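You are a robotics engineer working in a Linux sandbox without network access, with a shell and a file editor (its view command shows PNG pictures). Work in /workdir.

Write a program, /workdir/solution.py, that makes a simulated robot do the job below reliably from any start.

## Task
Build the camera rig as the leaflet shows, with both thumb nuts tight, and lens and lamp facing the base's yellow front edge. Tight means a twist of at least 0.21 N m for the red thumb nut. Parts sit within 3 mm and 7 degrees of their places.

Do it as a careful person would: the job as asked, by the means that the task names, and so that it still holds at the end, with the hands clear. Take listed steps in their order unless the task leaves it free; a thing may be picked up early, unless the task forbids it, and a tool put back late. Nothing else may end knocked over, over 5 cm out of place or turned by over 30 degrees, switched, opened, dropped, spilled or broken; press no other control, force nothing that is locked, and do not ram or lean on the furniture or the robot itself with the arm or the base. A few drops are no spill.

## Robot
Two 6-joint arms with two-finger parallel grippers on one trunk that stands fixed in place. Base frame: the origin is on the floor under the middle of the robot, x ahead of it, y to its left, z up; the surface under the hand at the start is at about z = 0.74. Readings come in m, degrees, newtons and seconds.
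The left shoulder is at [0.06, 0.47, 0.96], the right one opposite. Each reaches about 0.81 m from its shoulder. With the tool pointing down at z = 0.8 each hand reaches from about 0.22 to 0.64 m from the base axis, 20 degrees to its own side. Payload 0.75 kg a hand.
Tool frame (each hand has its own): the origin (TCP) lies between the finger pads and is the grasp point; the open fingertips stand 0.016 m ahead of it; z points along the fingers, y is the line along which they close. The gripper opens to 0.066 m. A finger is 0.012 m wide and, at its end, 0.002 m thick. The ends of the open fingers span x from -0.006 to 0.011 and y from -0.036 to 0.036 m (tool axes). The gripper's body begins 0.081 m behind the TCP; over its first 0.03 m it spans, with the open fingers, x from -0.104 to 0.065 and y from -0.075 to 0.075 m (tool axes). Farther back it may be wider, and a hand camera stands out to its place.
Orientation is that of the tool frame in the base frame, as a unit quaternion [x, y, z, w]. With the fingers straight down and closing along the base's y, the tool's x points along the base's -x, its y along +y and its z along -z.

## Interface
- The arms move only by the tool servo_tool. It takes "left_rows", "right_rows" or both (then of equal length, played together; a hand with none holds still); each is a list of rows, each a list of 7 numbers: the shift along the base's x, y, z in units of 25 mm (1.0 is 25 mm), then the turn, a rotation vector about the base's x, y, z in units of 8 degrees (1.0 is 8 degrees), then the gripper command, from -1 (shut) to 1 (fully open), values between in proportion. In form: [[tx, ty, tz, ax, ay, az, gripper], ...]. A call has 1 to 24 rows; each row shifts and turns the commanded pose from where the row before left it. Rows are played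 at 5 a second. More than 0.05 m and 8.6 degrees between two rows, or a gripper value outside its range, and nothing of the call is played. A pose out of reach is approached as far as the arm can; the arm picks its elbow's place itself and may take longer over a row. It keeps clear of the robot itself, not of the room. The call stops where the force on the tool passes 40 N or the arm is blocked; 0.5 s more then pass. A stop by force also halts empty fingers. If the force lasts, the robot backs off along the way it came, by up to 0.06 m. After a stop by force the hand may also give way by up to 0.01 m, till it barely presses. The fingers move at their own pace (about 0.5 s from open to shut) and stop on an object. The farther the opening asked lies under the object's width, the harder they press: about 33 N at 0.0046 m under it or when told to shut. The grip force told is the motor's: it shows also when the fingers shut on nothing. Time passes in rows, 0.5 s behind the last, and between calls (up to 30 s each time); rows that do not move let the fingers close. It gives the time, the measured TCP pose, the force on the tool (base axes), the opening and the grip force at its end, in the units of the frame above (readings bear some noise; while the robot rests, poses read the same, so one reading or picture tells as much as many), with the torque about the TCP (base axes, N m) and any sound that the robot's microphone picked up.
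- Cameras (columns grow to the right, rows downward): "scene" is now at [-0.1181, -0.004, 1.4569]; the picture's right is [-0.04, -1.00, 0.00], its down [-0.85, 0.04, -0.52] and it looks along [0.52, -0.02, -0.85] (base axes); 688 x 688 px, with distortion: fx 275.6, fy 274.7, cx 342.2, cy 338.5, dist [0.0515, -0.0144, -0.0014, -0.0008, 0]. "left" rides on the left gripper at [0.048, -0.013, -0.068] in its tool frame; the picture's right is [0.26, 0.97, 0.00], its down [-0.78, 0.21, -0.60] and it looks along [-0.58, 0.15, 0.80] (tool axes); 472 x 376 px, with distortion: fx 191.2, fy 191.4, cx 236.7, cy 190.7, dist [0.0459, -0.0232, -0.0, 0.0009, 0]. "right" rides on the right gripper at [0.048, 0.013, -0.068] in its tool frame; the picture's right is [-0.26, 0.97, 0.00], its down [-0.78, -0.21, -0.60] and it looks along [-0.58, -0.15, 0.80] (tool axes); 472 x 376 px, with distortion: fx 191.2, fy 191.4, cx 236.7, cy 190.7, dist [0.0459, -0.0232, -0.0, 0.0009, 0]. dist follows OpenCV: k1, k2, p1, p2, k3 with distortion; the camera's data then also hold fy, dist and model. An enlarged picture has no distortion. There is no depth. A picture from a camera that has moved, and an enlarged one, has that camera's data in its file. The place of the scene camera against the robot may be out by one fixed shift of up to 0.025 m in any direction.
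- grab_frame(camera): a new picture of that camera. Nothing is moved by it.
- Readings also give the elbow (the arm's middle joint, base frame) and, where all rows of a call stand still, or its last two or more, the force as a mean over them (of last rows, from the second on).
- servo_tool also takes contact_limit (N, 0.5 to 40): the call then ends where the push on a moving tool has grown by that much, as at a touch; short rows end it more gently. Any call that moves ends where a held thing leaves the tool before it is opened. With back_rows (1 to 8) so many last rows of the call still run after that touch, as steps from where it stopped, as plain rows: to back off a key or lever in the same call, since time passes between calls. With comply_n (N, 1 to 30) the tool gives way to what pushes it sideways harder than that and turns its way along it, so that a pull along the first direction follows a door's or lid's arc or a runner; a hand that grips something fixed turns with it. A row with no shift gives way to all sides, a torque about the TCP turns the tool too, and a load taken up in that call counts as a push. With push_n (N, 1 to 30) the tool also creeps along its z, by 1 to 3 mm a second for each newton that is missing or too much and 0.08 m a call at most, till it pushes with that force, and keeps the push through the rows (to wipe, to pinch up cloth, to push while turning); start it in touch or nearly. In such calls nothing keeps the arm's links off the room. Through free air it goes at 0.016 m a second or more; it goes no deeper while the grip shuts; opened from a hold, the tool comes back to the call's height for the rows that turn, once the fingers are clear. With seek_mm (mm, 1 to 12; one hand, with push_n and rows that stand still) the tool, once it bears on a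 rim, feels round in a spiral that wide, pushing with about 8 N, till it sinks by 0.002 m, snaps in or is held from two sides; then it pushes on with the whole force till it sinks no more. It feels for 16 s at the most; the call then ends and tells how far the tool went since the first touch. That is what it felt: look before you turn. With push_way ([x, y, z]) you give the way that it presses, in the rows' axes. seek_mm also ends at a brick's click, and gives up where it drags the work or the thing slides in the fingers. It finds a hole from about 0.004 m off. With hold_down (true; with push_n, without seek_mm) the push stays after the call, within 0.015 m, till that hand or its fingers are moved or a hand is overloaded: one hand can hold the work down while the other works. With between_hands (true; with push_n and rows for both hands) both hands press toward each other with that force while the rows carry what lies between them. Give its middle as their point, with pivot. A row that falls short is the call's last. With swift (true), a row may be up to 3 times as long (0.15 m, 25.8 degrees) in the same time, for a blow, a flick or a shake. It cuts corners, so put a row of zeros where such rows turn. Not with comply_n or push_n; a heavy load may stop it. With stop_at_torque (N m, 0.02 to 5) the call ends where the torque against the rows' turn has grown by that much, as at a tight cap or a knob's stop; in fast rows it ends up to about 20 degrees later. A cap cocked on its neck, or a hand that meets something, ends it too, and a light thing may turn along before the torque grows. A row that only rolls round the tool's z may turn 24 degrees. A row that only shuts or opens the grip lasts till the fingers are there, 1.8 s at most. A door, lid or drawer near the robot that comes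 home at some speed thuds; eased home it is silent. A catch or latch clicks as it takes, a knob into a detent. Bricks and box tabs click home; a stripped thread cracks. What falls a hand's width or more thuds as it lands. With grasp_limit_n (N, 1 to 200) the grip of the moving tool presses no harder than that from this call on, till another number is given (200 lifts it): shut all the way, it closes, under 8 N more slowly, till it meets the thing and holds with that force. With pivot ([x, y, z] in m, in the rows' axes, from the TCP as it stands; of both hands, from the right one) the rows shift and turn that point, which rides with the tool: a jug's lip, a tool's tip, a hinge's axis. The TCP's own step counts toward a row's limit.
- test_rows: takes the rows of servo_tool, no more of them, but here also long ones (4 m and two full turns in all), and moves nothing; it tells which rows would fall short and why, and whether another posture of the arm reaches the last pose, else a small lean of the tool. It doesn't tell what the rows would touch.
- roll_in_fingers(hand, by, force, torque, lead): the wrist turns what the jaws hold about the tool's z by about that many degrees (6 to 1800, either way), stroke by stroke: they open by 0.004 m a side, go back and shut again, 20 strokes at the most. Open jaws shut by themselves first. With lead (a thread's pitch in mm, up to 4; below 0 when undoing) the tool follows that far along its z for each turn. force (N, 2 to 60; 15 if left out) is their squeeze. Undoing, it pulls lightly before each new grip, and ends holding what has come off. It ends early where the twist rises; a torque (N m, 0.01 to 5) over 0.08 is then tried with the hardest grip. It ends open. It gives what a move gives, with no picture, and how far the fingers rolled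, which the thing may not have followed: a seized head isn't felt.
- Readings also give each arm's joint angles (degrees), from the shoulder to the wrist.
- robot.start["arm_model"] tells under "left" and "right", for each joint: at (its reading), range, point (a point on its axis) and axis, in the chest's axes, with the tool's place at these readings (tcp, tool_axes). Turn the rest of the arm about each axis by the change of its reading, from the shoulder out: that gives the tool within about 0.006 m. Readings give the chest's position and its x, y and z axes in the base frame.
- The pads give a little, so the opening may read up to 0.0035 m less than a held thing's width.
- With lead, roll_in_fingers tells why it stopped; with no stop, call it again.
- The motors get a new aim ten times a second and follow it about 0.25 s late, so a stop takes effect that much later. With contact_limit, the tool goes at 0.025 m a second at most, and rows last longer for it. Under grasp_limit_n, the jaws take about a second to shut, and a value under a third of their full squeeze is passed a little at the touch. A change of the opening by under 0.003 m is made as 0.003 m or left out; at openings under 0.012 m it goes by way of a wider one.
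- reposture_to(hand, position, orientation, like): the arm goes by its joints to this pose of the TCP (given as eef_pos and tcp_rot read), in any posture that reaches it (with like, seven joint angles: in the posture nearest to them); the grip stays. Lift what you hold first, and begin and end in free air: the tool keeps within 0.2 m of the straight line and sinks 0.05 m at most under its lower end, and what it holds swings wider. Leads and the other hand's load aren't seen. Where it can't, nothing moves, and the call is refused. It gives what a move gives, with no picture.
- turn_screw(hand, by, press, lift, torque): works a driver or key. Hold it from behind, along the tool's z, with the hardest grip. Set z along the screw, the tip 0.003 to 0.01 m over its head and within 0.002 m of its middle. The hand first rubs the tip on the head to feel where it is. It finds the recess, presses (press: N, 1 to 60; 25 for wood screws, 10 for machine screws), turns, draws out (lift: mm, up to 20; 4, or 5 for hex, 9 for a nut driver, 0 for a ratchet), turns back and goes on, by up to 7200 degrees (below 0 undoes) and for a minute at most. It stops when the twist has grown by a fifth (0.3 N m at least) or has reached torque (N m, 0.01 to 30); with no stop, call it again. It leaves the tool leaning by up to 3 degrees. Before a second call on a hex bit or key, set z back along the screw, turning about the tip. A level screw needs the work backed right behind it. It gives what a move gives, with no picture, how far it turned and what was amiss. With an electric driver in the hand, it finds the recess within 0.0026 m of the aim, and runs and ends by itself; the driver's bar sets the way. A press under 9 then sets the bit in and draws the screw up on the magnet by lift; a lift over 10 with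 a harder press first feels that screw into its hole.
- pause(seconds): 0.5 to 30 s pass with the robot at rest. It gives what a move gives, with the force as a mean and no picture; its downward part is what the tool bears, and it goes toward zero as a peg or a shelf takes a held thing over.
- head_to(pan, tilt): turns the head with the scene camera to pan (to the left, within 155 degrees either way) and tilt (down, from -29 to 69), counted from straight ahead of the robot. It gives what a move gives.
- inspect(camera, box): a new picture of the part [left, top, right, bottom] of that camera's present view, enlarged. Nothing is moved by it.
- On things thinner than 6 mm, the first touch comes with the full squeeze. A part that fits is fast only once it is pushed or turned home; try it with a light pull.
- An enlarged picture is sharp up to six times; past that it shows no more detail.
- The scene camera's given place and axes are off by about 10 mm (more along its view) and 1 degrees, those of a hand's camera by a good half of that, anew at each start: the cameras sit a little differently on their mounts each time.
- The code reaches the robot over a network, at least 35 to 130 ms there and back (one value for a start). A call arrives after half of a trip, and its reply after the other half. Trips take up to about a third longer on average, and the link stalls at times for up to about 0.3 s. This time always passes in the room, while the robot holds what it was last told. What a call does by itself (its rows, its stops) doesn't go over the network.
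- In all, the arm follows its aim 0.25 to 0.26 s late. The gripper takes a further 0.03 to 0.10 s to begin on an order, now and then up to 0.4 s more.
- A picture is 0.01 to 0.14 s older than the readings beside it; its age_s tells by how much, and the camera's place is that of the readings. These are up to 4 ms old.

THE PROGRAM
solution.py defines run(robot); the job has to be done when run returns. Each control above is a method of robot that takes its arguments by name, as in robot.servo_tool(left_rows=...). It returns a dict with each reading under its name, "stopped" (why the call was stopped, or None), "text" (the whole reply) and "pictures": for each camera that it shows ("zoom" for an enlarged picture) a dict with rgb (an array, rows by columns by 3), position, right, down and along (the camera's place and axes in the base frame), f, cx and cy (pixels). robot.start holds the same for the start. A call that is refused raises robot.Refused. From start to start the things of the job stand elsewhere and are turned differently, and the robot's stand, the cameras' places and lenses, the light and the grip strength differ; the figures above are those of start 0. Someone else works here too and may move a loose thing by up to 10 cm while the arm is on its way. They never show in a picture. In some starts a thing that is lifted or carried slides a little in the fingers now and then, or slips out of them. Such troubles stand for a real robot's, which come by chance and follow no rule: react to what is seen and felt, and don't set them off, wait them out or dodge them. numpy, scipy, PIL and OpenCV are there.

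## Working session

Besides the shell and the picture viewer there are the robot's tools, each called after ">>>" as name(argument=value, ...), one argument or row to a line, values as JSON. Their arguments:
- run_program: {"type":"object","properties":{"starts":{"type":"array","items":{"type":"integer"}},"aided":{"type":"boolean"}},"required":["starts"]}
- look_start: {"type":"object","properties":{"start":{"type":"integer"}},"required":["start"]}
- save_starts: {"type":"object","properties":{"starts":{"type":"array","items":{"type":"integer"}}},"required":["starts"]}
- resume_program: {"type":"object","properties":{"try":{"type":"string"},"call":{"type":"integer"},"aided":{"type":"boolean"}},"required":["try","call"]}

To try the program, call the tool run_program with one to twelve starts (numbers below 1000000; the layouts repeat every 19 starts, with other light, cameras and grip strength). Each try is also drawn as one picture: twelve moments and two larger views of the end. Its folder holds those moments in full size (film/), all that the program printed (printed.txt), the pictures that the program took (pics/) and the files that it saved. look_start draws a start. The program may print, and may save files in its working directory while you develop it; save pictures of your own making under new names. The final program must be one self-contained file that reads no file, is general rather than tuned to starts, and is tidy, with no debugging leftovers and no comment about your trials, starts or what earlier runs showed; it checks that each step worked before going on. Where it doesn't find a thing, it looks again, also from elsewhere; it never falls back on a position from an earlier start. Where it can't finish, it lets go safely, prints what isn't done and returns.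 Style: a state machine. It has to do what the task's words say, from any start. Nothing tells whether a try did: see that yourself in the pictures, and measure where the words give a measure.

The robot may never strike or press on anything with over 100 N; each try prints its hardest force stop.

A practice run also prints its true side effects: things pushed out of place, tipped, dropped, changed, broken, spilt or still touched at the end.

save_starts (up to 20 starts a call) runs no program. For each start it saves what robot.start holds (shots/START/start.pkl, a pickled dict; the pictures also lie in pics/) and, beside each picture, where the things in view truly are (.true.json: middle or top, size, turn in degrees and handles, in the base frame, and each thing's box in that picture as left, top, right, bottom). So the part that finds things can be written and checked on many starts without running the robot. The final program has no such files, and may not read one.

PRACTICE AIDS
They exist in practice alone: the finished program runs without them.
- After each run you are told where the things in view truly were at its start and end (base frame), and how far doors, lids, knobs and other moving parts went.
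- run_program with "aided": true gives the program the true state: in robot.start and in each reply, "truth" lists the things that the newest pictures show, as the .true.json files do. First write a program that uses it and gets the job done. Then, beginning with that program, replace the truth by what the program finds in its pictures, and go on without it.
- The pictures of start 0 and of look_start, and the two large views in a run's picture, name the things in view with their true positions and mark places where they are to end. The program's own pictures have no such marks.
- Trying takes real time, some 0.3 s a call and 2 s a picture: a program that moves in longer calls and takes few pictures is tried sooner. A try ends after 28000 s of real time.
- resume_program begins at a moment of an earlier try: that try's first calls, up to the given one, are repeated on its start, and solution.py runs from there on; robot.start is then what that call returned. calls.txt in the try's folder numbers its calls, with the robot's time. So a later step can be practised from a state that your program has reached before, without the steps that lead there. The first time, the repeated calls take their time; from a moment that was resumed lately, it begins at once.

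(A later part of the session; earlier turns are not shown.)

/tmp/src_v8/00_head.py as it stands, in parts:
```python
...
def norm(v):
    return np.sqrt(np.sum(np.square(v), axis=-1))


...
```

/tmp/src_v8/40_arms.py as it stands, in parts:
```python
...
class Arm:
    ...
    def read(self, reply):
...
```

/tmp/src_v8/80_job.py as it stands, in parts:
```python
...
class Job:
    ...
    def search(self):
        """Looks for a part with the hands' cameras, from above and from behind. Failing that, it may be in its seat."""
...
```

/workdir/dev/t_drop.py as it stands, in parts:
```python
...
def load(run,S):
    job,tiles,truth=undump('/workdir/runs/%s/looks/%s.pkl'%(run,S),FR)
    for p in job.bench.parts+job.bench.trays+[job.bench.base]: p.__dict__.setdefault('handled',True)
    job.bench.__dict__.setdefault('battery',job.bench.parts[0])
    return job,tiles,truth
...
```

```bash
cd /workdir && cat src/80_job.py
```

```text
# ---------------------------------------------------------------- the job

PITCH, TIGHT = 1.25 * MM, 0.21
STROKE = np.array([-150, 165]) * DEG
PATIENCE = 8
HEAD_AIMS = [(0, 54), (15, 48), (-15, 48)]
FIRST_LOOKS = [(-35, 0.4, 1.0, 0), (-30, 0.44, 0.97, 70), (-45, 0.46, 0.97, -70)]
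LOOKOUTS = [(azimuth, out, 1.02, roll) for out, roll in ((0.3, 0), (0.52, 150)) for azimuth in (-55, -25, 5)]


def spread(shift, rise, turn):
    return np.r_[np.array([shift, shift, rise]) * MM, np.full(3, turn * DEG)]


def upright(arm, azimuth, out, height, roll=0):
    """The hand pointing down, at an azimuth that counts away from the other arm."""
    R = rot_z(azimuth * DEG * np.sign(arm.shoulder[1]))
    return pose(arm.shoulder * [1, 1, 0] + R @ [out, 0, height], R @ rot_y(np.pi) @ rot_z(roll * DEG))


class Job:
    """The state machine: each state does one thing, checks it and returns the next state."""

    def __init__(self, robot):
        self.robot = robot
        self.arms = {side: Arm(robot, side) for side in SIDES}
        self.bench = Bench(self.arms)
        self.cameras = Cameras(robot, self.arms)
        self.sight = Sight(self.cameras, self.bench)
        self.planner = Planner(self.bench)
        self.part, self.move, self.way = self.bench.base, None, None
        self.troubles, self.moves = collections.Counter(), collections.Counter()
        self.tries = self.checks = self.knocks = 0
        self.free_twists = []

    def run(self):
        state = self.prepare
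        while state:
            state = self.step(state)

    def step(self, state):
        try:
            return state()
        except (Lost, self.robot.Refused) as trouble:
            self.note(trouble)
            self.knocks += isinstance(trouble, Stopped)
            if state == self.finish:
                return self.report
            return self.recover if self.troubles[self.part] < 2 * PATIENCE else self.finish

    # Small steps that the states share

    def note(self, trouble):
        print(trouble)
        self.troubles[self.part] += 1

    def travel(self, arm, goal):
        for other in self.arms.values():
            if other is not arm:
                self.park(other)
        arm.swing(self.planner.route(arm, goal))

    def park(self, arm):
        goal = upright(arm, 40, 0.28, 1.08)
        if norm(arm.hand.pose[:3, 3] - goal[:3, 3]) > 0.05:
            arm.swing(self.planner.route(arm, goal))
        if not arm.aim_known:
            arm.regain_aim()

    def survey(self):
        for arm in self.arms.values():
            self.park(arm)
        self.sight.survey()

    def review(self):
        """Takes back the steps whose parts no longer seem to be in their seats, and tells whether there are any."""
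        doubtful = self.sight.doubtful()
        for part in doubtful:
            part.done = False
        return bool(doubtful)

    def begin(self, move):
        self.move, self.tries = move, 0
        self.moves[move.part] += 1
        move.part.relabel(move.twin)

    def count_try(self, most, failure):
        self.tries += 1
        if self.tries > most:
            raise Lost(failure)

    def approach(self):
        """Brings the open hand to a little behind its grasp."""
        move = self.move
        move.arm.opening = move.opening
        self.travel(move.arm, backed(move.grip, HOVER))

    def take(self):
        """Lines the hand up with the part by sight and shuts it on the part."""
        move = self.move
        arm, part = move.arm, move.part
        planned = part.pose
        self.sight.confirm(arm, part)
        if part.kind.apart(part.pose, planned) > 15 * MM or angle_between(part.pose[2, :3], planned[2, :3]) > 10 * DEG:
            raise Lost(f"the {part.name} lies otherwise than it seemed")
        arm.slide(backed(move.grip, 0.02))
        self.sight.confirm(arm, part)
        arm.settle(backed(move.grip, 0.02), PAD, spread(1, 2, 1))
        arm.slide(move.grip, pace=0.006)
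        self.sight.look(arm, part)
        arm.settle(move.grip, PAD, spread(1, 1, 1.2))
        self.shut()

    def shut(self):
        move = self.move
        move.arm.set_fingers(move.width - 4 * MM if move.part.kind is WINDSCREEN else 0)
        if not self.holding():
            raise Lost(f"the {move.part.name} is not between the fingers")

    def holding(self):
        arm = self.move.arm
        return arm.width > arm.opening + MM and -5 * MM < arm.width - self.move.width < 2.5 * MM

    def open_up(self):
        arm = self.move.arm
        arm.press(0, PAD)
        arm.held = None
        arm.set_fingers(self.move.opening)

    def let_go(self):
        self.open_up()
        self.move.arm.slide(backed(self.move.arm.hand.pose, HOVER), pace=0.008)

    def watch(self, slack=1.0):
        """Looks at the held part over its goal. Once it has slid in the fingers, other than downward, it needs a new plan."""
        move = self.move
        if move.spot is not None:
            self.sight.look(move.arm, move.part, slack, move.goal)
        else:
            self.sight.confirm(move.arm, move.part, slack, move.goal)
            slip = np.minimum(move.slip, (np.inf, np.inf, 0))
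            if norm(slip) > (4 if move.part.kind is NUT else 8) * MM or angle_between(move.part.local[:3, 2], move.hold[:3, 2]) > 9 * DEG:
                raise Lost(f"the {move.part.name} has slid in the fingers")

    def set_down(self, level, beyond, offset=0):
        """Lines the held part up over its goal by sight, for a dip that meets the goal at this level, and dips beyond that."""
        move = self.move
        arm, tolerance = move.arm, spread(0.6, 2.5, min(1.5, 0.08 / move.part.shape.radius))

        def hover(height):
            meeting = arm.joints_for(shifted(move.over_goal(level), offset))
            return arm.pose_at(arm.dipped(meeting, move.foot, -np.clip(height, 7 * MM, 10 * MM)))

        arm.slide(hover(8.5 * MM), pace=0.006)
        for _ in range(3):
            self.watch()
            near = np.all(np.abs(arm.miss(hover(move.height - level), move.foot)) < 4 * tolerance)
            for _ in range(2):
                arm.settle(hover(move.height - level), move.foot, tolerance, tries=3)
            if near:
                break
        arm.dip(move.foot, move.height - level + beyond)

    # States

    def prepare(self):
        for arm in self.arms.values():
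            arm.regain_aim()
            self.cameras.calibrate(arm)
            arm.swing([arm.joints_for(upright(arm, 40, 0.28, 1.08))])
        return self.locate

    def locate(self):
        """Finds the things with the scene camera, and each hand among them with its own."""
        for thing in self.bench.things:
            thing.found = False
        self.cameras.aim_head(*HEAD_AIMS[self.troubles[self.part] % len(HEAD_AIMS)])
        self.survey()
        if not all(tray.found for tray in self.bench.trays) and self.troubles[self.part] < len(HEAD_AIMS):
            self.note("a tray is not in sight")
            return self.locate
        for arm in self.arms.values():
            for lookout in FIRST_LOOKS:
                self.travel(arm, upright(arm, *lookout))
                self.sight.register(arm, self.sight.views(arm))
        return self.choose

    def choose(self):
        """Takes up the first step of the leaflet that is not done; the base is first pulled within reach."""
        bench, self.move = self.bench, None
        if self.moves[bench.base] < 6 and not any(part.seated for part in bench.parts):
            move, self.way = Haul(self.planner).plan()
            if move:
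                self.begin(move)
                return self.drag
        part = next((part for part in bench.parts if not part.done), None)
        if part is None:
            return self.check
        if part is not self.part:
            self.part, self.planner.spurned = part, []
        if self.troubles[part] >= PATIENCE or self.moves[part] >= 2 * PATIENCE:
            return self.finish
        if not part.found:
            return self.search
        self.begin(self.planner.move_at_seat(part) if part.seated else self.planner.move_for(part))
        return self.revisit if part.seated else self.pick

    def search(self):
        """Looks for a part with the hands' cameras, from above and from behind. Failing that, it may be in its seat."""
        part, self.part.refuted = self.part, []
        best, place = 0.3, part.pose if part.found else None
        for arm, lookout in itertools.product(self.arms.values(), LOOKOUTS):
            goal = upright(arm, *lookout)
            if best < 0.5 and self.planner.arm_clearance(arm, arm.joints_for(goal[None]), arm.opening) > 0.01:
                self.travel(arm, goal)
                worth = self.sight.seek(arm, part)
                if worth > best:
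                    best, place = worth, part.pose
        if place is None:
            part.sit(part.home)
            raise Lost(f"the {part.name} is not in sight")
        part.lay(place)
        part.found = True
        return self.choose

    def drag(self):
        arm, base = self.move.arm, self.bench.base
        self.approach()
        self.take()
        hold = inv(arm.hand.pose) @ base.pose
        arm.tow(base.pose @ inv(self.way[0]) @ self.way @ inv(hold))
        base.put(arm.hand.pose @ hold)
        self.let_go()
        self.survey()
        return self.choose

    def pick(self):
        move = self.move
        arm, part = move.arm, move.part
        self.approach()
        self.take()
        origin = part.pose
        part.put(origin, arm.hand)
        part.local[1, 3] -= carry(part.local @ inv(move.hold), PAD)[1]
        arm.held, part.handled, self.knocks = part, True, 0
        arm.slide(shifted(arm.hand.pose, move.lift * UP), pace=0.007)
        if move.lift < HOVER:
            arm.slide(backed(arm.hand.pose, HOVER), pace=0.007)
        self.sight.confirm(arm, part, slack=2)
        if move.secure() or move.lift < HOVER:
            return self.carry
        print(f"the {part.name} has slid to the fingertips and is put back")
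        move.spot = origin
        return self.lay_down

    def carry(self):
        move = self.move
        arm, part = move.arm, move.part
        if part.kind is NUT and move.spot is None:
            part.seat = part.seat @ pose(R=rot_z(arm.joints_for(move.over_goal(0))[5] - STROKE[0]))
        self.travel(arm, move.over_goal(0.025 if move.spot is not None else part.depth + 0.02))
        self.watch(slack=2)
        return self.insert if move.spot is None else self.lay_down

    def lay_down(self):
        """Sets the part down on a free place, or back into its hole in the tray."""
        move = self.move
        arm, part = move.arm, move.part
        sunk = self.bench.sunk(part, move.goal)
        self.set_down(sunk, 3 * MM + 0.15 * sunk)
        if 2 * MM < move.height < sunk - 2 * MM:
            arm.slide(move.over_goal(-2 * MM), pace=0.004, touching=True)
        part.lay(shifted(move.goal, (part.pose[:3, 3] - move.goal[:3, 3]) * [1, 1, 0]))
        part.halts.append(part.pose)
        self.let_go()
        self.sight.confirm(arm, part, slack=2)
        return self.choose

    def insert(self):
        """Sets the part into the mouth of its seat. Where it meets the rim, it is lifted and tried a little aside."""
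        move = self.move
        arm, part = move.arm, move.part
        offset = rot_z(self.tries * 2.4)[:, 0] * 0.5 * MM * np.sqrt(max(self.tries - 1, 0))
        self.count_try(9, f"the {part.name} does not go in")
        if move.height < part.depth + 0.008:
            arm.slide(shifted(arm.hand.pose, (part.depth + 0.014 - move.height) * UP), pace=0.006, touching=True)
        self.set_down(part.depth - MM, 6 * MM, offset)
        if part.kind is NUT:
            return self.start_thread
        return self.push_home if move.height < part.depth - 3 * MM else self.insert

    def push_home(self):
        """Lowers the part for as long as it follows, and presses it where it sticks."""
        move = self.move
        arm, part = move.arm, move.part
        while True:
            height = move.height
            arm.slide(move.over_goal(max(height - 0.012, -0.004)), pace=0.004, touching=True)
            if height < 0.008 or move.height > height - 3 * MM:
                break
        for force in (8, 14, 19, 0):
            self.watch()
            if move.height < 1.8 * MM:
                part.sit(part.pose)
                self.let_go()
                return self.verify
            if move.height > part.depth - 3 * MM:
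                break
            arm.press(force, move.foot)
        return self.insert

    def revisit(self):
        self.approach()
        return self.verify

    def verify(self):
        """Checks from the open hand that the part sits in its place."""
        arm, part = self.move.arm, self.move.part
        if not self.sight.look(arm, part, 4, part.home):
            part.lay(part.pose)
            part.found = False
            raise Lost(f"the {part.name} is not in its seat")
        if part.kind is NUT and not part.tight:
            part.proud = np.clip(part.astray()[2], 0, part.depth)
        if not part.in_place():
            part.lay(part.pose)
            self.note(f"the {part.name} does not sit right")
            return self.choose
        if part.kind is NUT and not part.tight:
            self.take()
            return self.screw
        part.done = True
        return self.choose

    def start_thread(self):
        """Turns the nut while it bears on its stud. The thread has taken if it draws the nut down."""
        move = self.move
        arm, nut = move.arm, move.part
        before = move.height
        arm.roll(STROKE[1])
        drawn = before - move.height
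        self.sight.look(arm, nut, 2, move.goal)
        on_stud = norm(nut.astray()[:2]) < 5 * MM and move.height < nut.depth + (0.5 if drawn > 0.6 * MM else -2) * MM
        if not on_stud:
            arm.roll(JOINT_LOW[5])
            arm.press(0, move.foot)
            arm.slide(shifted(arm.hand.pose, 0.008 * UP), touching=True)
            return self.insert
        nut.proud, nut.tight, self.tries = move.height, False, 0
        nut.sit(nut.pose)
        return self.screw

    def screw(self):
        """One stroke on the nut: the open hand winds back, is centred by sight, grips and turns."""
        move = self.move
        arm, nut = move.arm, move.part
        self.count_try(12, "the nut does not get tight")
        self.open_up()
        arm.roll(STROKE[0])
        self.sight.confirm(arm, nut, slack=2)
        nut.proud = np.clip(nut.astray()[2], 0, nut.depth)
        turn = difference(arm.hand.pose, move.grip)[5]
        nut.relabel(pose(R=rot_z(np.round(turn / (45 * DEG)) * 45 * DEG)))
        arm.settle(pose(nut.pose[:3, 3], rot_z(np.arctan2(nut.pose[1, 0], nut.pose[0, 0]))) @ inv(move.hold), PAD, spread(0.7, 1, 1))
        self.shut()
        before = arm.q[5]
        try:
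            arm.roll(STROKE[1], stop_at_torque=0.15)
            self.free_twists.append(arm.twist)
            state = self.screw
        except Stopped:
            state = self.tighten
        self.follow_nut(arm.q[5] - before)
        return state

    def follow_nut(self, turn):
        nut = self.move.part
        nut.proud = max(nut.proud - PITCH * turn / (2 * np.pi), 0)
        nut.local = nut.local @ pose(R=rot_z(-turn))
        nut.local[2, 3] = nut.seat[2, 3] + nut.proud

    def tighten(self):
        """Turns on in small steps till the nut bears well over the twist asked for, or begins to force the fingers apart.

        The twist is what the motor reads beyond what it read in the free strokes.
        """
        arm, nut = self.move.arm, self.move.part
        friction = np.clip(np.median(self.free_twists or [0.15]), 0.05, 0.25)
        before, width, twist = arm.q[5], arm.width, 0
        for _ in range(25):
            if twist > 1.4 * TIGHT or arm.width > width + 0.7 * MM or arm.aim[5] > JOINT_HIGH[5] or not self.holding():
                break
            arm.roll(arm.aim[5] + (1.5 * TIGHT + friction - arm.twist) / STIFFNESS[5] + 0.2 * DEG)
            twist = max(twist, arm.twist - friction)
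        self.follow_nut(arm.q[5] - before)
        if twist < 1.1 * TIGHT or nut.proud > 2.5 * MM:
            return self.screw
        nut.proud, nut.tight = 0, True
        self.let_go()
        return self.verify

    def recover(self):
        """Gets the hand clear and looks over the table again. A part that is still in the hand is carried on."""
        move = self.move
        if move:
            arm, part = move.arm, move.part
            self.planner.spurned.append(arm.hand.pose)
            at_seat = part.carrier and norm(part.astray()[:2]) < 0.02 and part.astray()[2] < part.depth + 0.04
            arm.set_fingers(arm.opening)
            if arm.held and not part.seated and self.knocks < 2 and arm.width > max(arm.opening + MM, move.width - 0.012):
                arm.withdraw(shifted(arm.hand.pose, (0.03 + part.depth * at_seat) * UP))
                arm.regain_aim()
                self.sight.survey(with_parts=False)
                self.begin(self.planner.move_on(move, self.troubles[part] % 3 > 0 and self.troubles[part] < PATIENCE))
                return self.carry
            if arm.held and at_seat:
                part.sit(part.home)
            elif arm.held:
                part.lay(part.pose)
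                part.found = False
            self.open_up()
            arm.withdraw(backed(arm.hand.pose, HOVER))
            self.move = None
        if not self.bench.base.found:
            return self.locate
        self.survey()
        self.review()
        stubborn = self.part.carrier and not self.part.seated and self.troubles[self.part] % 3 == 0
        return self.search if stubborn else self.choose

    def check(self):
        """Looks at the whole rig with the hands out of the way; what seems amiss gets a closer look."""
        for arm in self.arms.values():
            self.park(arm)
        self.checks += 1
        return self.choose if self.checks < 3 and self.review() else self.finish

    def finish(self):
        for arm in self.arms.values():
            if arm.width < WIDEST - 3 * MM:
                arm.set_fingers(arm.width + 0.01)
            arm.held = None
            self.park(arm)
        return self.report

    def report(self):
        left = [part.name for part in self.bench.parts if not part.done]
        print("Not done: " + ", ".join(left) if left else "The rig is built.")


def run(robot):
    Job(robot).run()
```

```bash
cd /workdir && ls runs/032_start102 runs/032_start102/film | head -40; python3 -c "
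import json,glob
f=sorted(glob.glob('shots/0/**/*.true.json',recursive=True)); print(f)
d=json.load(open([x for x in f if 'scene' in x][0])); 
print(type(d)); 
for t in (d if isinstance(d,list) else d.get('things',d)): print(str(t)[:260])
"; grep -n "bar" runs/032_start102/out.txt | head
```

```text
runs/032_start102:
calls.txt
ck
film
film.png
looks
out.txt
pics
plays.txt
printed.txt
solution.py

runs/032_start102/film:
00_0s.png
01_24s.png
02_95s.png
03_139s.png
04_216s.png
05_310s.png
06_478s.png
07_656s.png
08_813s.png
09_956s.png
10_1165s.png
11_1250s.png
['shots/0/pics/000_left.true.json', 'shots/0/pics/000_right.true.json', 'shots/0/pics/000_scene.true.json']
<class 'dict'>
{'name': 'camera rig base', 'centre': [0.438, -0.029, 0.755], 'size': [0.23, 0.13, 0.03], 'yaw': 161.0, 'tilt': 0, 'foot_top_z': [0.74, 0.77], 'box': [316, 276, 375, 343]}
{'name': 'square post', 'centre': [0.507, 0.21, 0.798], 'size': [0.02, 0.02, 0.109], 'yaw': -101.0, 'tilt': 0, 'foot_top_z': [0.744, 0.853], 'box': [266, 272, 278, 297]}
{'name': 'square post', 'centre': [0.494, 0.142, 0.798], 'size': [0.02, 0.02, 0.109], 'yaw': -101.0, 'tilt': 0, 'foot_top_z': [0.744, 0.853], 'box': [288, 275, 299, 298]}
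{'name': 'blue cross bar', 'centre': [0.433, 0.301, 0.767], 'size': [0.26, 0.028, 0.014], 'yaw': -11.0, 'tilt': 0, 'foot_top_z': [0.76, 0.774], 'box': [223, 278, 260, 347]}
{'name': 'camera cradle', 'centre': [0.549, -0.478, 0.759], 'size': [0.066, 0.038, 0.038], 'yaw': -178.0, 'tilt': 0, 'foot_top_z': [0.74, 0.778], 'box': [468, 264, 487, 282]}
{'name': 'small camera', 'centre': [0.44, -0.29, 0.783], 'size': [0.056, 0.037, 0.046], 'yaw': -70.0, 'tilt': 0, 'foot_top_z': [0.76, 0.806], 'box': [417, 287, 440, 307]}
{'name': 'small video lamp', 'centre': [0.429, 0.226, 0.783], 'size': [0.058, 0.024, 0.07], 'yaw': -101.0, 'tilt': 0, 'foot_top_z': [0.748, 0.818], 'box': [253, 296, 277, 314]}
{'name': 'amber lamp filter', 'centre': [0.416, 0.162, 0.775], 'size': [0.05, 0.004, 0.062], 'yaw': -101.0, 'tilt': 0, 'foot_top_z': [0.744, 0.806], 'box': [277, 304, 295, 316]}
{'name': 'stick microphone', 'centre': [0.624, -0.346, 0.751], 'size': [0.022, 0.022, 0.079], 'yaw': 91.0, 'tilt': 90, 'foot_top_z': [0.738, 0.764], 'box': [427, 255, 437, 273]}
{'name': 'yellow windscreen', 'centre': [0.444, -0.408, 0.78], 'size': [0.032, 0.032, 0.041], 'yaw': -90.0, 'tilt': 0, 'foot_top_z': [0.76, 0.801], 'box': [458, 290, 472, 304]}
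{'name': 'green battery pack', 'centre': [0.359, -0.348, 0.772], 'size': [0.07, 0.038, 0.024], 'yaw': -102.0, 'tilt': 0, 'foot_top_z': [0.76, 0.784], 'box': [439, 312, 466, 329]}
{'name': 'red thumb nut', 'centre': [0.345, 0.242, 0.767], 'size': [0.029, 0.029, 0.015], 'yaw': -101.0, 'tilt': 0, 'foot_top_z': [0.76, 0.775], 'box': [254, 328, 264, 337]}
{'name': 'red thumb nut', 'centre': [0.332, 0.175, 0.767], 'size': [0.029, 0.029, 0.015], 'yaw': -101.0, 'tilt': 0, 'foot_top_z': [0.76, 0.775], 'box': [276, 330, 286, 340]}
{'name': 'first gear tray', 'centre': [0.419, 0.228, 0.75], 'size': [0.23, 0.27, 0.02], 'yaw': -101.0, 'tilt': 0, 'foot_top_z': [0.74, 0.76], 'box': [216, 280, 312, 359]}
{'name': 'second gear tray', 'centre': [0.439, -0.348, 0.75], 'size': [0.23, 0.27, 0.02], 'yaw': -90.0, 'tilt': 0, 'foot_top_z': [0.74, 0.76], 'box': [402, 271, 494, 342]}
{'name': 'letter p block', 'centre': [0.532, 0.483, 0.753], 'size': [0.03, 0.03, 0.018], 'yaw': -98.0, 'tilt': 0, 'foot_top_z': [0.744, 0.762], 'box': [186, 286, 201, 297]}
39: survey S2 tray moved 8 post+1 bar moved 6 nut+1 nut+1 windscreen+2 (3s)
143:[345 #240] pick bar left w28 c0.6 0>0
165:  recapture bar rivals 0+36 moved 0.1 (1.7s)
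169:  recapture bar rivals 0+36 moved 0.1 (1.6s)
175:  recapture bar rivals 0+36 moved 0.1 (1.6s)
359: final bat 0.60/1.1/1 pos 0.60/0.5/1 pos 0.60/0.7/0 bar 0.63/1.0/1 nut 0.60/0.3/0 nut 0.60/0.5/1 lam 0.61/1.0/1
510: final bat 0.60/1.0/1 pos 0.60/0.2/0 pos 0.60/0.6/0 bar 0.63/1.0/1 nut 0.60/0.4/0 nut 0.60/0.4/0 lam 0.61/0.8/0 cra 0.61/0.6/0 mic 0.60/0.2/0 fil 0.60/0.3/1 cam 0.61/0.5/1 win 0.61/0.5/0
514:VERDICT base [0.331, 0.001, 0.755] -106.0 | batt[-0.4 0.9 0.0] y-178 t0 | post[-0.7 -0.1 -0.5] y88 t0 | post[-0.2 1.2 -0.5] y-90 t0 | bar[-0.6 1.0 0.0] y-178 t0 | nut[-0.7 -0.1 -0.5] y-149 t0 | nut[-0.2 1.2 -0.5] y-33 t0 | lamp[-0.3 -0.5 0.0] y2 t0 | crad[-0.6 1.0 0.0] y-178 t0 | micr[-0.8 3.5 -0.5] y-31 t0 | filt[-0.3 -1.0 0.0] y2 t0 | came[-1.1 -0.2 -0.3] y0 t0 | wind[-0.8 3.5 -1.0] y-11 t0
```

```bash
cd /workdir && awk '/pick bar/{f=1} f{print} /pick nut/{if(f)exit}' runs/032_start102/out.txt | cut -c1-170 | head -60
```

```text
[345 #240] pick bar left w28 c0.6 0>0
  L46 ag0.75 h0.6/0.1 s0.73 f0.56 d0.5/0.2 E[-4 2 -0] t0
   slide [-0.9 -0.1 -0.8]/0.6
  L47 ag0.75 h0.2/0.1 s0.75 f0.69 d0.2/0.2 E[-4 2 -0] t0
   slide [0.6 -0.7 -0.2]/0.2
  L48 ag0.74 h0.1/0.1 s0.75 f0.68 d0.2/0.3 E[-4 2 -0] t0
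   settle1 [0.3 0.2 0.6]/0.5
   grip 27.4 32N
   slide [1.3 0.2 1.3]/0.3
  L49 ag0.76 h0.4/0.3 s0.83 f0.79 d0.9/0.3 E[-4 3 -1] t0
[363 #255] carry 
  L50 ag0.74 h0.4/0.3 s0.73 f0.70 d0.5/0.3 off[-1.2 -1.3 44.8]/0.5 E[-0 0 -0] t0
[370 #260] insert 
   slide [-1.0 -0.3 -0.6]/0.3
  L51 ag0.73 h0.2/0.1 s0.72 f0.68 d0.1/0.1 off[2.4 -1.2 32.0]/1.0 E[-1 0 -0] t1
   settle2 [-0.3 -0.3 0.8]/0.2
   dip 14.2 went[-1.0 1.6 -13.5] F[-3 5 2] off[0.2 0.6 17.6]
[377 #267] push_home 
   slide [-0.9 2.7 -7.0]/1.1 F[1 -2 10]
   slide [-0.5 2.3 -2.9]/0.8 F[-1 1 2]
   slide [-1.3 2.2 -6.1]/0.9 F[-1 1 4]
  L52 ag0.73 h0.2/0.1 s0.71 f0.67 d0.4/2.7 off[1.6 -2.2 2.1]/2.1 E[-0 0 -0] t2
  recapture bar rivals 0+36 moved 0.1 (1.7s)
  L53 ag0.72 h0.1/0.0 s0.68 f0.63 d0.2/0.3 off[1.6 -2.3 2.2]/2.1 E[-0 0 0] t2
   press 8 moved[-0.4 1.4 -1.7] F[1 -2 6]
  L54 ag0.73 h0.1/0.0 s0.70 f0.68 d0.2/1.9 off[1.8 -1.1 0.2]/0.8 E[-0 0 0] t0
  recapture bar rivals 0+36 moved 0.1 (1.6s)
  L55 ag0.73 h0.0/0.0 s0.70 f0.69 d0.1/0.0 off[1.8 -1.1 0.2]/0.8 E[-0 0 0] t0
   grip 35.4 0N
   slide [0.1 0.5 -1.4]/0.7
[394 #280] verify 
  L56 ag0.74 h0.4/0.0 s0.77 f0.65 d1.4/0.9 off[0.4 -1.0 0.3]/0.2 E[-0 1 0] t0
  recapture bar rivals 0+36 moved 0.1 (1.6s)
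  L57 ag0.74 h0.1/0.0 s0.77 f0.65 d0.1/0.1 off[0.5 -1.0 0.3]/0.2 E[-0 1 0] t0
[394 #283] choose 
[394 #283] pick nut left w26 c0.2 0>0
```

View /workdir/start0/pics/000_scene.png

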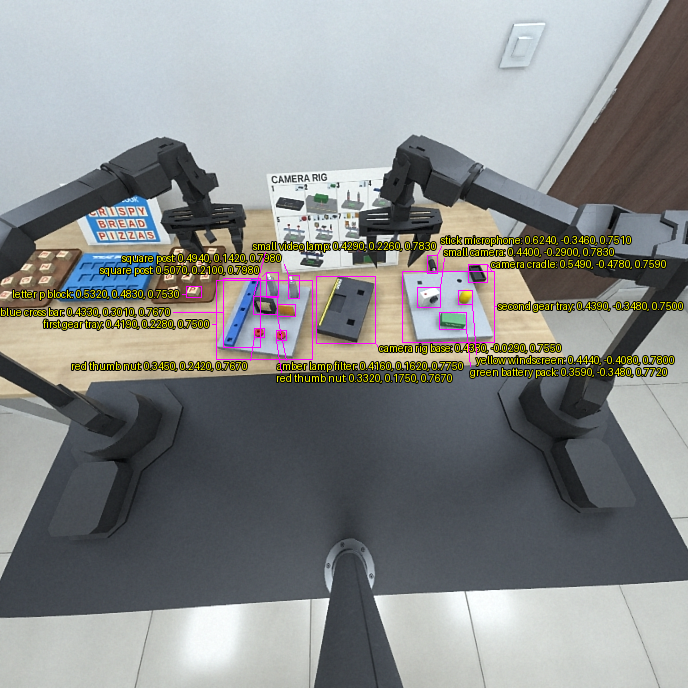

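```bash
cd /workdir && ls start0 start0/pics; python3 -c "
import json
d=json.load(open('shots/0/pics/000_scene.true.json')); print(d.keys()); print({k:(v if k!='things' else len(v)) for k,v in d.items()})
print(set(k for t in d['things'] for k in t))
"; cat src/50_bench.py | sed -n 1,200p
```

```text
start0:
pics

start0/pics:
000_left.json
000_left.png
000_right.json
000_right.png
000_scene.json
000_scene.png
dict_keys(['time_s', 'things'])
{'time_s': 0.0, 'things': 16}
{'size', 'name', 'yaw', 'foot_top_z', 'box', 'tilt', 'centre'}


# ---------------------------------------------------------------- the table and the things on it

PLAINEST_FIRST = (BLUE, GREEN, RED, AMBER, YELLOW, BLACK, WHITE, METAL)
MIRRORED = {METAL: (METAL, WOOD, SLATE)}


class Part(Body):
    """A thing of the job. It is to end at seat, in its carrier's frame, going the last depth mm inside a fit.

    It is seated once it is taken to be there, and done once that has been checked. A nut stands proud till it is tight.
    """

    def __init__(self, kind, carrier=None, seat=(0, 0, 0), depth=0):
        super().__init__(kind.name, kind.shape)
        self.kind, self.carrier, self.seat, self.depth = kind, carrier, pose(np.array(seat) * MM), depth * MM
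        self.found = self.handled = self.seated = self.done = self.tight = False
        self.rest, self.rivals, self.refuted, self.halts, self.proud = np.eye(4), [], [], [], 0.0

    @property
    def home(self):
        return self.carrier.pose @ self.seat

    @property
    def spin(self):
        """The turn about the upright that is free in a round part."""
        return rot_z(np.arctan2(self.local[1, 0], self.local[0, 0]) * self.kind.round)

    def seat_on(self, base):
        return self.seat if self.carrier is base else self.carrier.seat_on(base) @ self.seat

    def lay(self, T):
        """Notes that it lies loose like this: on a level floor, it keeps this height and this lean."""
        self.put(T)
        self.rest, self.seated, self.done = T, False, False

    def sit(self, T):
        self.put(T, self.carrier)
        self.found = self.seated = True

    def relabel(self, twin):
        """Takes the part to lie in a pose that looks the same."""
        self.local, self.rest = self.local @ twin, self.rest @ twin

    def astray(self):
        """How far it is from its seat: the shift and the turn, without the spin of a round part."""
        home = self.home
        if self.kind.round:
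            return np.r_[self.pose[:3, 3] - home[:3, 3], np.cross(home[:3, 2], self.pose[:3, 2])]
        return difference(self.pose, home)

    def ruled_out(self):
        """Whether a hand's camera has twice failed to show the part in this pose."""
        return sum(self.kind.apart(self.pose, T) < 0.01 for T in self.refuted) > 1

    def remoteness(self, T):
        """A rough measure of how much is left to do from this pose: to right the part, and to bring it near."""
        return 10 * angle_between((T @ self.kind.twins)[:, :3, 2], UP).min() + 20 * norm(T[:3, 3] - self.home[:3, 3])

    def in_place(self):
        astray = self.astray()
        return norm(astray[:2]) < 5 * MM and abs(astray[2] - self.proud) < 2.5 * MM and norm(astray[3:]) < 6 * DEG

    def prior(self, slack=1.0):
        if self.seated:
            home = pose(self.seat[:3, 3] + self.proud * UP, self.spin)
            return Prior(self, 0.5 * slack, np.array([0.7, 0.7, 5 if self.kind.round else 0.7]) * slack, home)
        if self.parent is not None:
            return Prior(self, np.array([1.2, 0.5, 1.2]) * slack, np.array([1, 3, 1]) * slack, pivot=PAD)
        turn = difference(self.local, self.rest)[5]
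        level = pose(np.r_[self.local[:2, 3], self.rest[2, 3]], rot_z(turn) @ self.rest[:3, :3])
        if not self.kind.large:
            return Prior(self, np.array([2, 2, 0.5]) * slack, np.array([0.6, 0.6, 2]) * slack, level, self.centre)
        return Prior(self, (1.5 * slack, 1.5 * slack, 0.2), (0.05, 0.05, 0.7 * slack), level)

    def wide_prior(self):
        """For a part that may have slid far in the fingers, or may have fallen so that it leans on something."""
        return self.prior(12) if self.parent else Prior(self, 5, (15, 15, 6), pivot=self.centre)


def level_of(floor):
    return floor.pose[2, 3] + floor.shape.high[2]


class Chart:
    """A map of the table from the scene camera: how far each place is from its edge and from tall things."""

    CORNER, CELL, SIZE = np.array([0.15, -0.85]), 0.004, (200, 370)

    def __init__(self, view, known=None):
        pixels = self.pixels(view, TABLE_Z)
        wood = self._opened(cv2.remap(view.likeness(WOOD), pixels, None, cv2.INTER_LINEAR) > 0.4, 5)
        _, labels, stats, _ = cv2.connectedComponentsWithStats(wood)
        largest = (labels == 1 + stats[1:, cv2.CC_STAT_AREA].argmax()).astype(np.uint8)
        top = cv2.fillConvexPoly(np.zeros_like(wood), cv2.convexHull(cv2.findNonZero(self._opened(largest, 11))), 1)
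        tall = np.zeros_like(wood)
        if known:
            hidden = cast(known, view.camera.pose[:3, 3], view.rays(pixels.reshape(-1, 2)))[2].reshape(self.SIZE) >= 0
            tall = self._opened((top > largest) & ~hidden, 17)
        self.from_edge, self.from_tall = self.distances(top), self.distances(1 - tall)

    def points(self, z):
        return np.dstack([self.CORNER + np.dstack(np.indices(self.SIZE)) * self.CELL, np.full(self.SIZE, z)])

    def pixels(self, view, z):
        return view.project(self.points(z))[0].astype(np.float32)

    def distances(self, inside):
        """How far each cell lies within an area; below zero outside it."""
        return (ndimage.distance_transform_edt(inside) - ndimage.distance_transform_edt(inside == 0)) * self.CELL

    def oblongs(self, view, size):
        """Poses in which a flat box of this half size may lie, the likeliest first: the table shows round its rim, and not within."""
        wood = cv2.remap(view.likeness(WOOD), self.pixels(view, TABLE_Z + size[2] / 2), None, cv2.INTER_LINEAR)
        yaws, around, scores = np.arange(0, np.pi, 5 * DEG), np.dstack(np.mgrid[-52:53, -52:53]) * self.CELL, []
        for yaw in yaws:
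            out = (np.abs(around @ rot_z(yaw)[:2, :2]) - size[:2]).max(axis=-1)
            inner, outer = (cv2.filter2D(wood, -1, band / band.sum()) for band in (np.abs(out + 0.014) < 0.008, np.abs(out - 0.011) < 0.008))
            scores.append((1 - inner) * outer * (self.from_edge > 0.04))
        best, turn = np.max(scores, axis=0), yaws[np.argmax(scores, axis=0)]
        for _ in range(20):
            i, j = np.unravel_index(best.argmax(), best.shape)
            best[max(i - 8, 0):i + 9, max(j - 8, 0):j + 9] = 0
            yield pose(np.r_[self.CORNER + np.array([i, j]) * self.CELL, TABLE_Z], rot_z(turn[i, j]))

    @staticmethod
    def _opened(mask, size):
        return cv2.morphologyEx(mask.astype(np.uint8), cv2.MORPH_OPEN, np.ones((size, size), np.uint8))

    def at(self, grid, points):
        cells = np.round((points[..., :2] - self.CORNER) / self.CELL).astype(int)
        return grid[tuple(np.moveaxis(np.clip(cells, 0, np.array(self.SIZE) - 1), -1, 0))]

    def free(self, points):
        return np.minimum(self.at(self.from_edge, points), self.at(self.from_tall, points))


class Bench:
    """The model of the table: the base, the trays and the parts, in the order of the leaflet."""

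    def __init__(self, arms):
        self.arms, self.chart = arms, None
        self.table = Body("table", Shape(block((1400, 3000, 30), (800, 0, -30), WOOD)), pose(TABLE_Z * UP))
        self.base, self.trays = Part(BASE), [Part(TRAY), Part(TRAY)]
        self.battery = Part(BATTERY, self.base, (0, -32.2, 21), 9)
        self.posts = [Part(POST, self.base, (x, y, z - 20), 20) for x, y, z in POST_HOLES]
        self.bar = Part(BAR, self.base, (0, 30, 95), 24)
        self.nuts = [Part(NUT, post, (0, 0, 99), 10) for post in self.posts]
        lamp, cradle, mic = (Part(kind, self.bar, (at[0], 0, 2), 12) for kind, at in zip((LAMP, CRADLE, MIC), BAR_HOLES))
        self.parts = [self.battery, *self.posts, self.bar, *self.nuts, lamp, cradle, mic,
                      Part(FILTER, lamp, (0, -7.7, 24), 44), Part(CAMERA, cradle, (0, 0, 29), 9),
                      Part(WINDSCREEN, mic, (0, 0, 52), 27)]

    @property
    def things(self):
        return [part for part in [self.base] + self.trays + self.parts if part.found]

    @property
    def scene(self):
        return [self.table] + self.things + [body for arm in self.arms.values() for body in arm.bodies]

    @property
    def floors(self):
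        raised = [part for part in (self.battery, self.bar) if part.seated]
        return [self.table] + [part for part in self.trays + [self.base] + raised if part.found]

    def floor_under(self, points):
        """The surface under each point, as an index into floors."""
        which = np.zeros(len(points), int)
        for index, floor in enumerate(self.floors[1:], 1):
            local = carry(inv(floor.pose), points)
            which[np.all(np.abs(local[:, :2]) < floor.shape.high[:2], axis=1) & (local[:, 2] > 0)] = index
        return which

    def sunk(self, part, T):
        """How deep a part in this pose stands in a hole."""
        floor = self.floors[self.floor_under(carry(T, part.shape.centre)[None])[0]]
        return np.clip(level_of(floor) - carry(T, part.shape.corners)[:, 2].min(), 0, part.kind.sunk)

    def possible(self, part):
        """Whether a part can be where it is: a held one is between the fingers, and a loose one has its core in no other thing."""
        if part.parent:
            return part.seated or part.shape.distance(carry(inv(part.local), PAD[None]))[0] < 0.012
        core = carry(part.pose, part.shape.centre + 0.5 * (part.kind.skin - part.shape.centre)) + 0.3 * part.kind.sunk * UP
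        return not any(other.shape.distance(carry(inv(other.pose), core)).min() < -2 * MM for other in self.things
                       if part not in other.lineage() and norm(other.centre - part.centre) < other.shape.radius + part.shape.radius)


class Search:
    """Looks for one part in some views of the table, in every way in which it may stand or lie.

    A large thing is looked for before the camera's height is known, so it takes a piece of the table along as it is fitted.
    """

    def __init__(self, bench, part, views):
        self.was_found, part.found = part.found, False
        self.bench, self.part, self.kind, self.scene = bench, part, part.kind, bench.scene
        self.views = views if self.kind.large else [self._less_known(view) for view in views]
        self.strange = {view: self._strangeness(view) for view in self.views}
```

```bash
cd /workdir && cat > dev/t_off.py <<'E'
import re,glob,numpy as np,sys
np.set_printoptions(precision=2,suppress=True,linewidth=170)
rows=[]
for d in sorted(glob.glob('runs/0[2-9]*_start*')):
    if int(d[5:8])<int(sys.argv[1]) or d[5:8] in('029','026','031'): continue
    try: t=open(d+'/out.txt').read()
    except: continue
    v=re.search(r'VERDICT base \[.*?\] (\S+) \|(.*)',t)
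    if not v or 'The rig is built' not in t: continue
    o=[(m[1],np.array(m[2].split(),float),int(m[3])) for m in re.finditer(r'(\w+)\[([^\]]*)\] y(-?\d+)',v[2])]
    if len(o)!=12: continue
    arms=re.findall(r'pick nut (\w+)',t); bar=re.findall(r'pick bar (\w+)',t)
    rows.append((d[5:],float(v[1]),np.array([x[1][:2] for x in o]),arms,bar,o[3][2]))
names='batt p1 p2 bar n1 n2 lamp crad mic filt cam wind'.split()
A=np.array([r[2] for r in rows]); print(len(rows))
for i,n in enumerate(names): print(n,A[:,i].mean(0),A[:,i].std(0),'max',np.linalg.norm(A[:,i],axis=1).max().round(1),'>3:',(np.linalg.norm(A[:,i],axis=1)>3).sum())
print('bar twist rel posts (mm at 114):')
for r in sorted(rows,key=lambda r:r[1]%360):
    a=r[2]; tw=((a[8,1]+a[11,1])/2-(a[6,1]+a[9,1])/2)/2; pt=(a[2,1]-a[1,1])/2*114/62
    print(r[0],'%5.0f'%r[1],'shift',(a[3]+a[7]+(a[6]+a[8])/2)/3-(a[1]+a[2])/2,'twist %.1f posts %.1f'%(tw,pt),''.join(x[0] for x in r[4]),''.join(x[0] for x in r[3]),'wind-mic',a[11]-a[8])
E
python3 dev/t_off.py 23
```

```text
39
batt [-0.41  0.24] [0.6  0.76] max 1.9 >3: 0
p1 [-0.07 -0.21] [0.47 0.48] max 1.3 >3: 0
p2 [0.06 0.1 ] [0.52 0.5 ] max 1.4 >3: 0
bar [-0.31  0.27] [0.81 0.61] max 1.9 >3: 0
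n1 [-0.07 -0.21] [0.47 0.48] max 1.3 >3: 0
n2 [0.04 0.12] [0.51 0.53] max 1.4 >3: 0
lamp [-0.35  0.2 ] [0.83 1.14] max 2.5 >3: 0
crad [-0.52  0.47] [0.81 0.57] max 2.3 >3: 0
mic [-0.47  1.36] [0.89 1.08] max 3.8 >3: 4
filt [-0.26  0.55] [1.04 1.28] max 3.6 >3: 1
cam [-0.49  0.29] [0.93 0.69] max 2.5 >3: 0
wind [-0.58  1.59] [0.87 1.14] max 3.6 >3: 7
bar twist rel posts (mm at 114):
027_start76   148 shift [0.  0.1] twist 0.3 posts -0.3 l lrl wind-mic [-0.6  0.8]
030_start95   157 shift [0.38 0.5 ] twist -1.1 posts -0.6 l lrl wind-mic [0. 0.]
032_start110  -174 shift [-1.03  1.23] twist -0.3 posts 0.8 lll ll wind-mic [1.1 0.9]
024_start68  -161 shift [1.3  0.78] twist 0.4 posts 1.5 l ll wind-mic [-1.   0.4]
032_start106  -161 shift [-0.43  0.48] twist -0.3 posts -0.2 l ll wind-mic [0. 0.]
023_start61  -142 shift [0.37 0.93] twist 0.2 posts -0.4 l ll wind-mic [-0.1  1.4]
028_start80  -142 shift [0.8  0.37] twist 0.1 posts 0.4 l ll wind-mic [-0.8  0.6]
030_start99  -142 shift [-0.3   1.42] twist -1.3 posts -0.4 l ll wind-mic [ 0.8 -0.7]
024_start65  -111 shift [0.1  0.37] twist -0.4 posts 0.1 l ll wind-mic [0. 0.]
028_start79  -110 shift [-0.37  0.53] twist 2.3 posts 1.4 l ll wind-mic [ 0.4 -0.9]
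028_start85  -109 shift [0.02 0.75] twist 1.6 posts 1.1 ll llr wind-mic [0. 0.]
030_start97  -109 shift [-0.18  0.27] twist 1.3 posts 0.6 l ll wind-mic [0. 0.]
032_start102  -106 shift [-0.13  0.62] twist 2.1 posts 1.2 l llr wind-mic [0. 0.]
030_start92  -104 shift [-0.68  0.87] twist -0.4 posts 0.2 l llr wind-mic [0. 0.]
024_start66  -103 shift [0.28 0.4 ] twist 1.9 posts -0.1 l llr wind-mic [0. 0.]
028_start83  -103 shift [-0.5  0. ] twist -1.0 posts -0.1 l llr wind-mic [-0.9 -0.2]
032_start104  -101 shift [-1.62 -0.22] twist -0.4 posts 0.6 ll lllllrlr wind-mic [0. 0.]
024_start69  -100 shift [-0.83 -0.03] twist 1.7 posts 0.5 l ll wind-mic [0. 0.]
028_start84   -99 shift [-0.57  0.58] twist 0.1 posts 0.5 l ll wind-mic [0. 0.]
032_start107   -99 shift [-1.22  1.3 ] twist 1.2 posts 0.5 l ll wind-mic [-0.2  1. ]
032_start103   -97 shift [-1.  0.] twist 1.5 posts -0.8 l ll wind-mic [-0.1  1. ]
032_start108   -97 shift [0.58 1.05] twist 0.8 posts 1.0 l ll wind-mic [-0.9 -0.2]
023_start60   -95 shift [-0.63 -0.38] twist 1.8 posts 0.7 l llr wind-mic [0. 0.]
030_start98   -95 shift [ 0.17 -0.03] twist 0.8 posts -0.1 l llr wind-mic [-0.1  1. ]
028_start78   -93 shift [-1.2   0.08] twist 1.6 posts 0.5 l llr wind-mic [1.  0.1]
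032_start101   -92 shift [-1.5   0.55] twist 0.5 posts 0.3 l llr wind-mic [ 0. -1.]
023_start63   -90 shift [0.   1.32] twist -0.1 posts 0.0 l llr wind-mic [0. 0.]
028_start82   -90 shift [-0.5   1.15] twist -0.7 posts 0.0 l llr wind-mic [-1.  0.]
030_start94   -89 shift [-0.48  0.98] twist 1.1 posts -0.2 l llr wind-mic [0. 0.]
027_start74   -74 shift [-0.8   0.35] twist 1.6 posts 0.8 l llr wind-mic [0. 0.]
032_start111   -72 shift [-1.1   1.58] twist 0.3 posts -0.4 l llr wind-mic [-1.   0.3]
030_start93   -54 shift [-0.98  0.83] twist 0.4 posts 0.2 l llr wind-mic [0. 0.]
027_start75   -47 shift [-1.1   1.17] twist 0.4 posts 0.1 l lrlr wind-mic [0.7 0.7]
023_start62   -46 shift [-0.7  0.6] twist -0.7 posts 0.1 l llr wind-mic [-0.8  0.7]
032_start100   -46 shift [-0.95  1.08] twist 0.6 posts 0.1 l llr wind-mic [-0.7  0.7]
032_start109   -38 shift [-0.87 -0.07] twist 0.9 posts -0.4 l llr wind-mic [0.2 1.4]
032_start105   -33 shift [-0.87  0.  ] twist -0.3 posts -0.4 l llr wind-mic [0. 0.]
024_start67   -24 shift [ 0.32 -0.47] twist 1.5 posts 0.6 l llr wind-mic [-0.4  1. ]
030_start96   -20 shift [0.32 0.8 ] twist 1.6 posts 1.4 l llr wind-mic [0. 0.]
```

```bash
cd /workdir && du -sh runs/032_start102/* | sort -h | tail -4; for d in runs/0[12]*_start* runs/03[01]_start*; do rm -rf $d/pics; done; df -h . | tail -1; grep -n "nuts\|posts" src/*.py | cut -c1-200; cat dev/sim.sh; cat dev/t_sim.py | head -60
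```

```text
1.8M	runs/032_start102/film
114M	runs/032_start102/pics
181M	runs/032_start102/looks
380M	runs/032_start102/ck
/dev/vda        252G   36G   46G  45% /
src/50_bench.py:147:        self.posts = [Part(POST, self.base, (x, y, z - 20), 20) for x, y, z in POST_HOLES]
src/50_bench.py:149:        self.nuts = [Part(NUT, post, (0, 0, 99), 10) for post in self.posts]
src/50_bench.py:151:        self.parts = [self.battery, *self.posts, self.bar, *self.nuts, lamp, cradle, mic,
src/70_plan.py:342:        """How hard the rest of the job is with the base in these poses. The nuts need an upright hand."""
#!/bin/sh
cd /workdir/dev; (python3 t_sim.py $1 $2 0 1 2 3 4 5 6 7 8 > /tmp/s1.txt 2>&1 & python3 t_sim.py $1 $2 9 10 11 12 13 14 15 16 17 18 > /tmp/s2.txt 2>&1; wait); cat /tmp/s1.txt /tmp/s2.txt | cut -c1-300
"""offline planning: drags with noise, then every move. usage: t_sim.py [-r seed] layouts"""
from jobs import *
args=sys.argv[1:]; seed=0; rand=False
if args and args[0] in('-r','-s'): rand=args[0]=='-r'; seed=int(args[1]); args=args[2:]
lean=lambda H:'%d%s'%(angle_between(H[:3,2],-UP)/DEG,'^' if H[2,0]>0.1 else '')
for n in map(int,args or range(19)):
    rng=np.random.default_rng(seed*100+n); job=job_of(n); B=job.bench; P=job.planner; t0=time.time()
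    if rand:
        T=B.base.pose
        for _ in range(200):
            B.base.lay(pose(T[:3,3]+np.r_[rng.normal(0,0.025,2),0],rot_z(rng.uniform(0,6.28))))
            if P.clearance(carry(B.base.pose,BASE.skin[BASE.skin[:,2]>0.01])[None],0.008,[B.base])>0: break
        else: B.base.lay(T)
    f=lambda T:'%d,%d,%d'%(*(T[:2,3]*1000),np.arctan2(T[1,0],T[0,0])/DEG)
    s='%d %s'%(n,f(B.base.pose)); bad=''
    try:
        while True:
            job.choose(); m=job.move
            if m is None: break
            p=m.part
            if p is B.base:
                d=difference(job.way[-1],job.way[0]); L=norm(d[:3])
                B.base.lay(nudged(job.way[-1],np.r_[rng.normal(0,0.003+0.05*L,2),0,0,0,rng.normal(0,2*DEG+0.2*abs(d[5]))])); s+=' %s%d>%s'%(m.arm.side[0].upper(),L*1000,f(B.base.pose))
                continue
            if p is B.parts[0]: s+=' c%.1f |'%Haul(P).hardship(B.base.pose)
            if m.cost>1.5 or m.spot is not None: s+=' %s:%s%.1f(%s>%s)%s'%(p.name[:3],m.arm.side[0],m.cost,lean(m.grip),lean(m.goal@inv(m.hold)),'' if m.spot is None else 'via%d,%d,%d'%tuple(m.spot[:3,3]*100))
            if m.spot is None: p.sit(p.home); p.done=True
            else: p.lay(m.spot)
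            if all(p.done for p in B.parts): break
    except Lost as e: bad=' LOST '+str(e)
    print(s,'' if all(p.done for p in B.parts) else 'FAIL'+bad,'%.0fs'%(time.time()-t0),flush=True)
```

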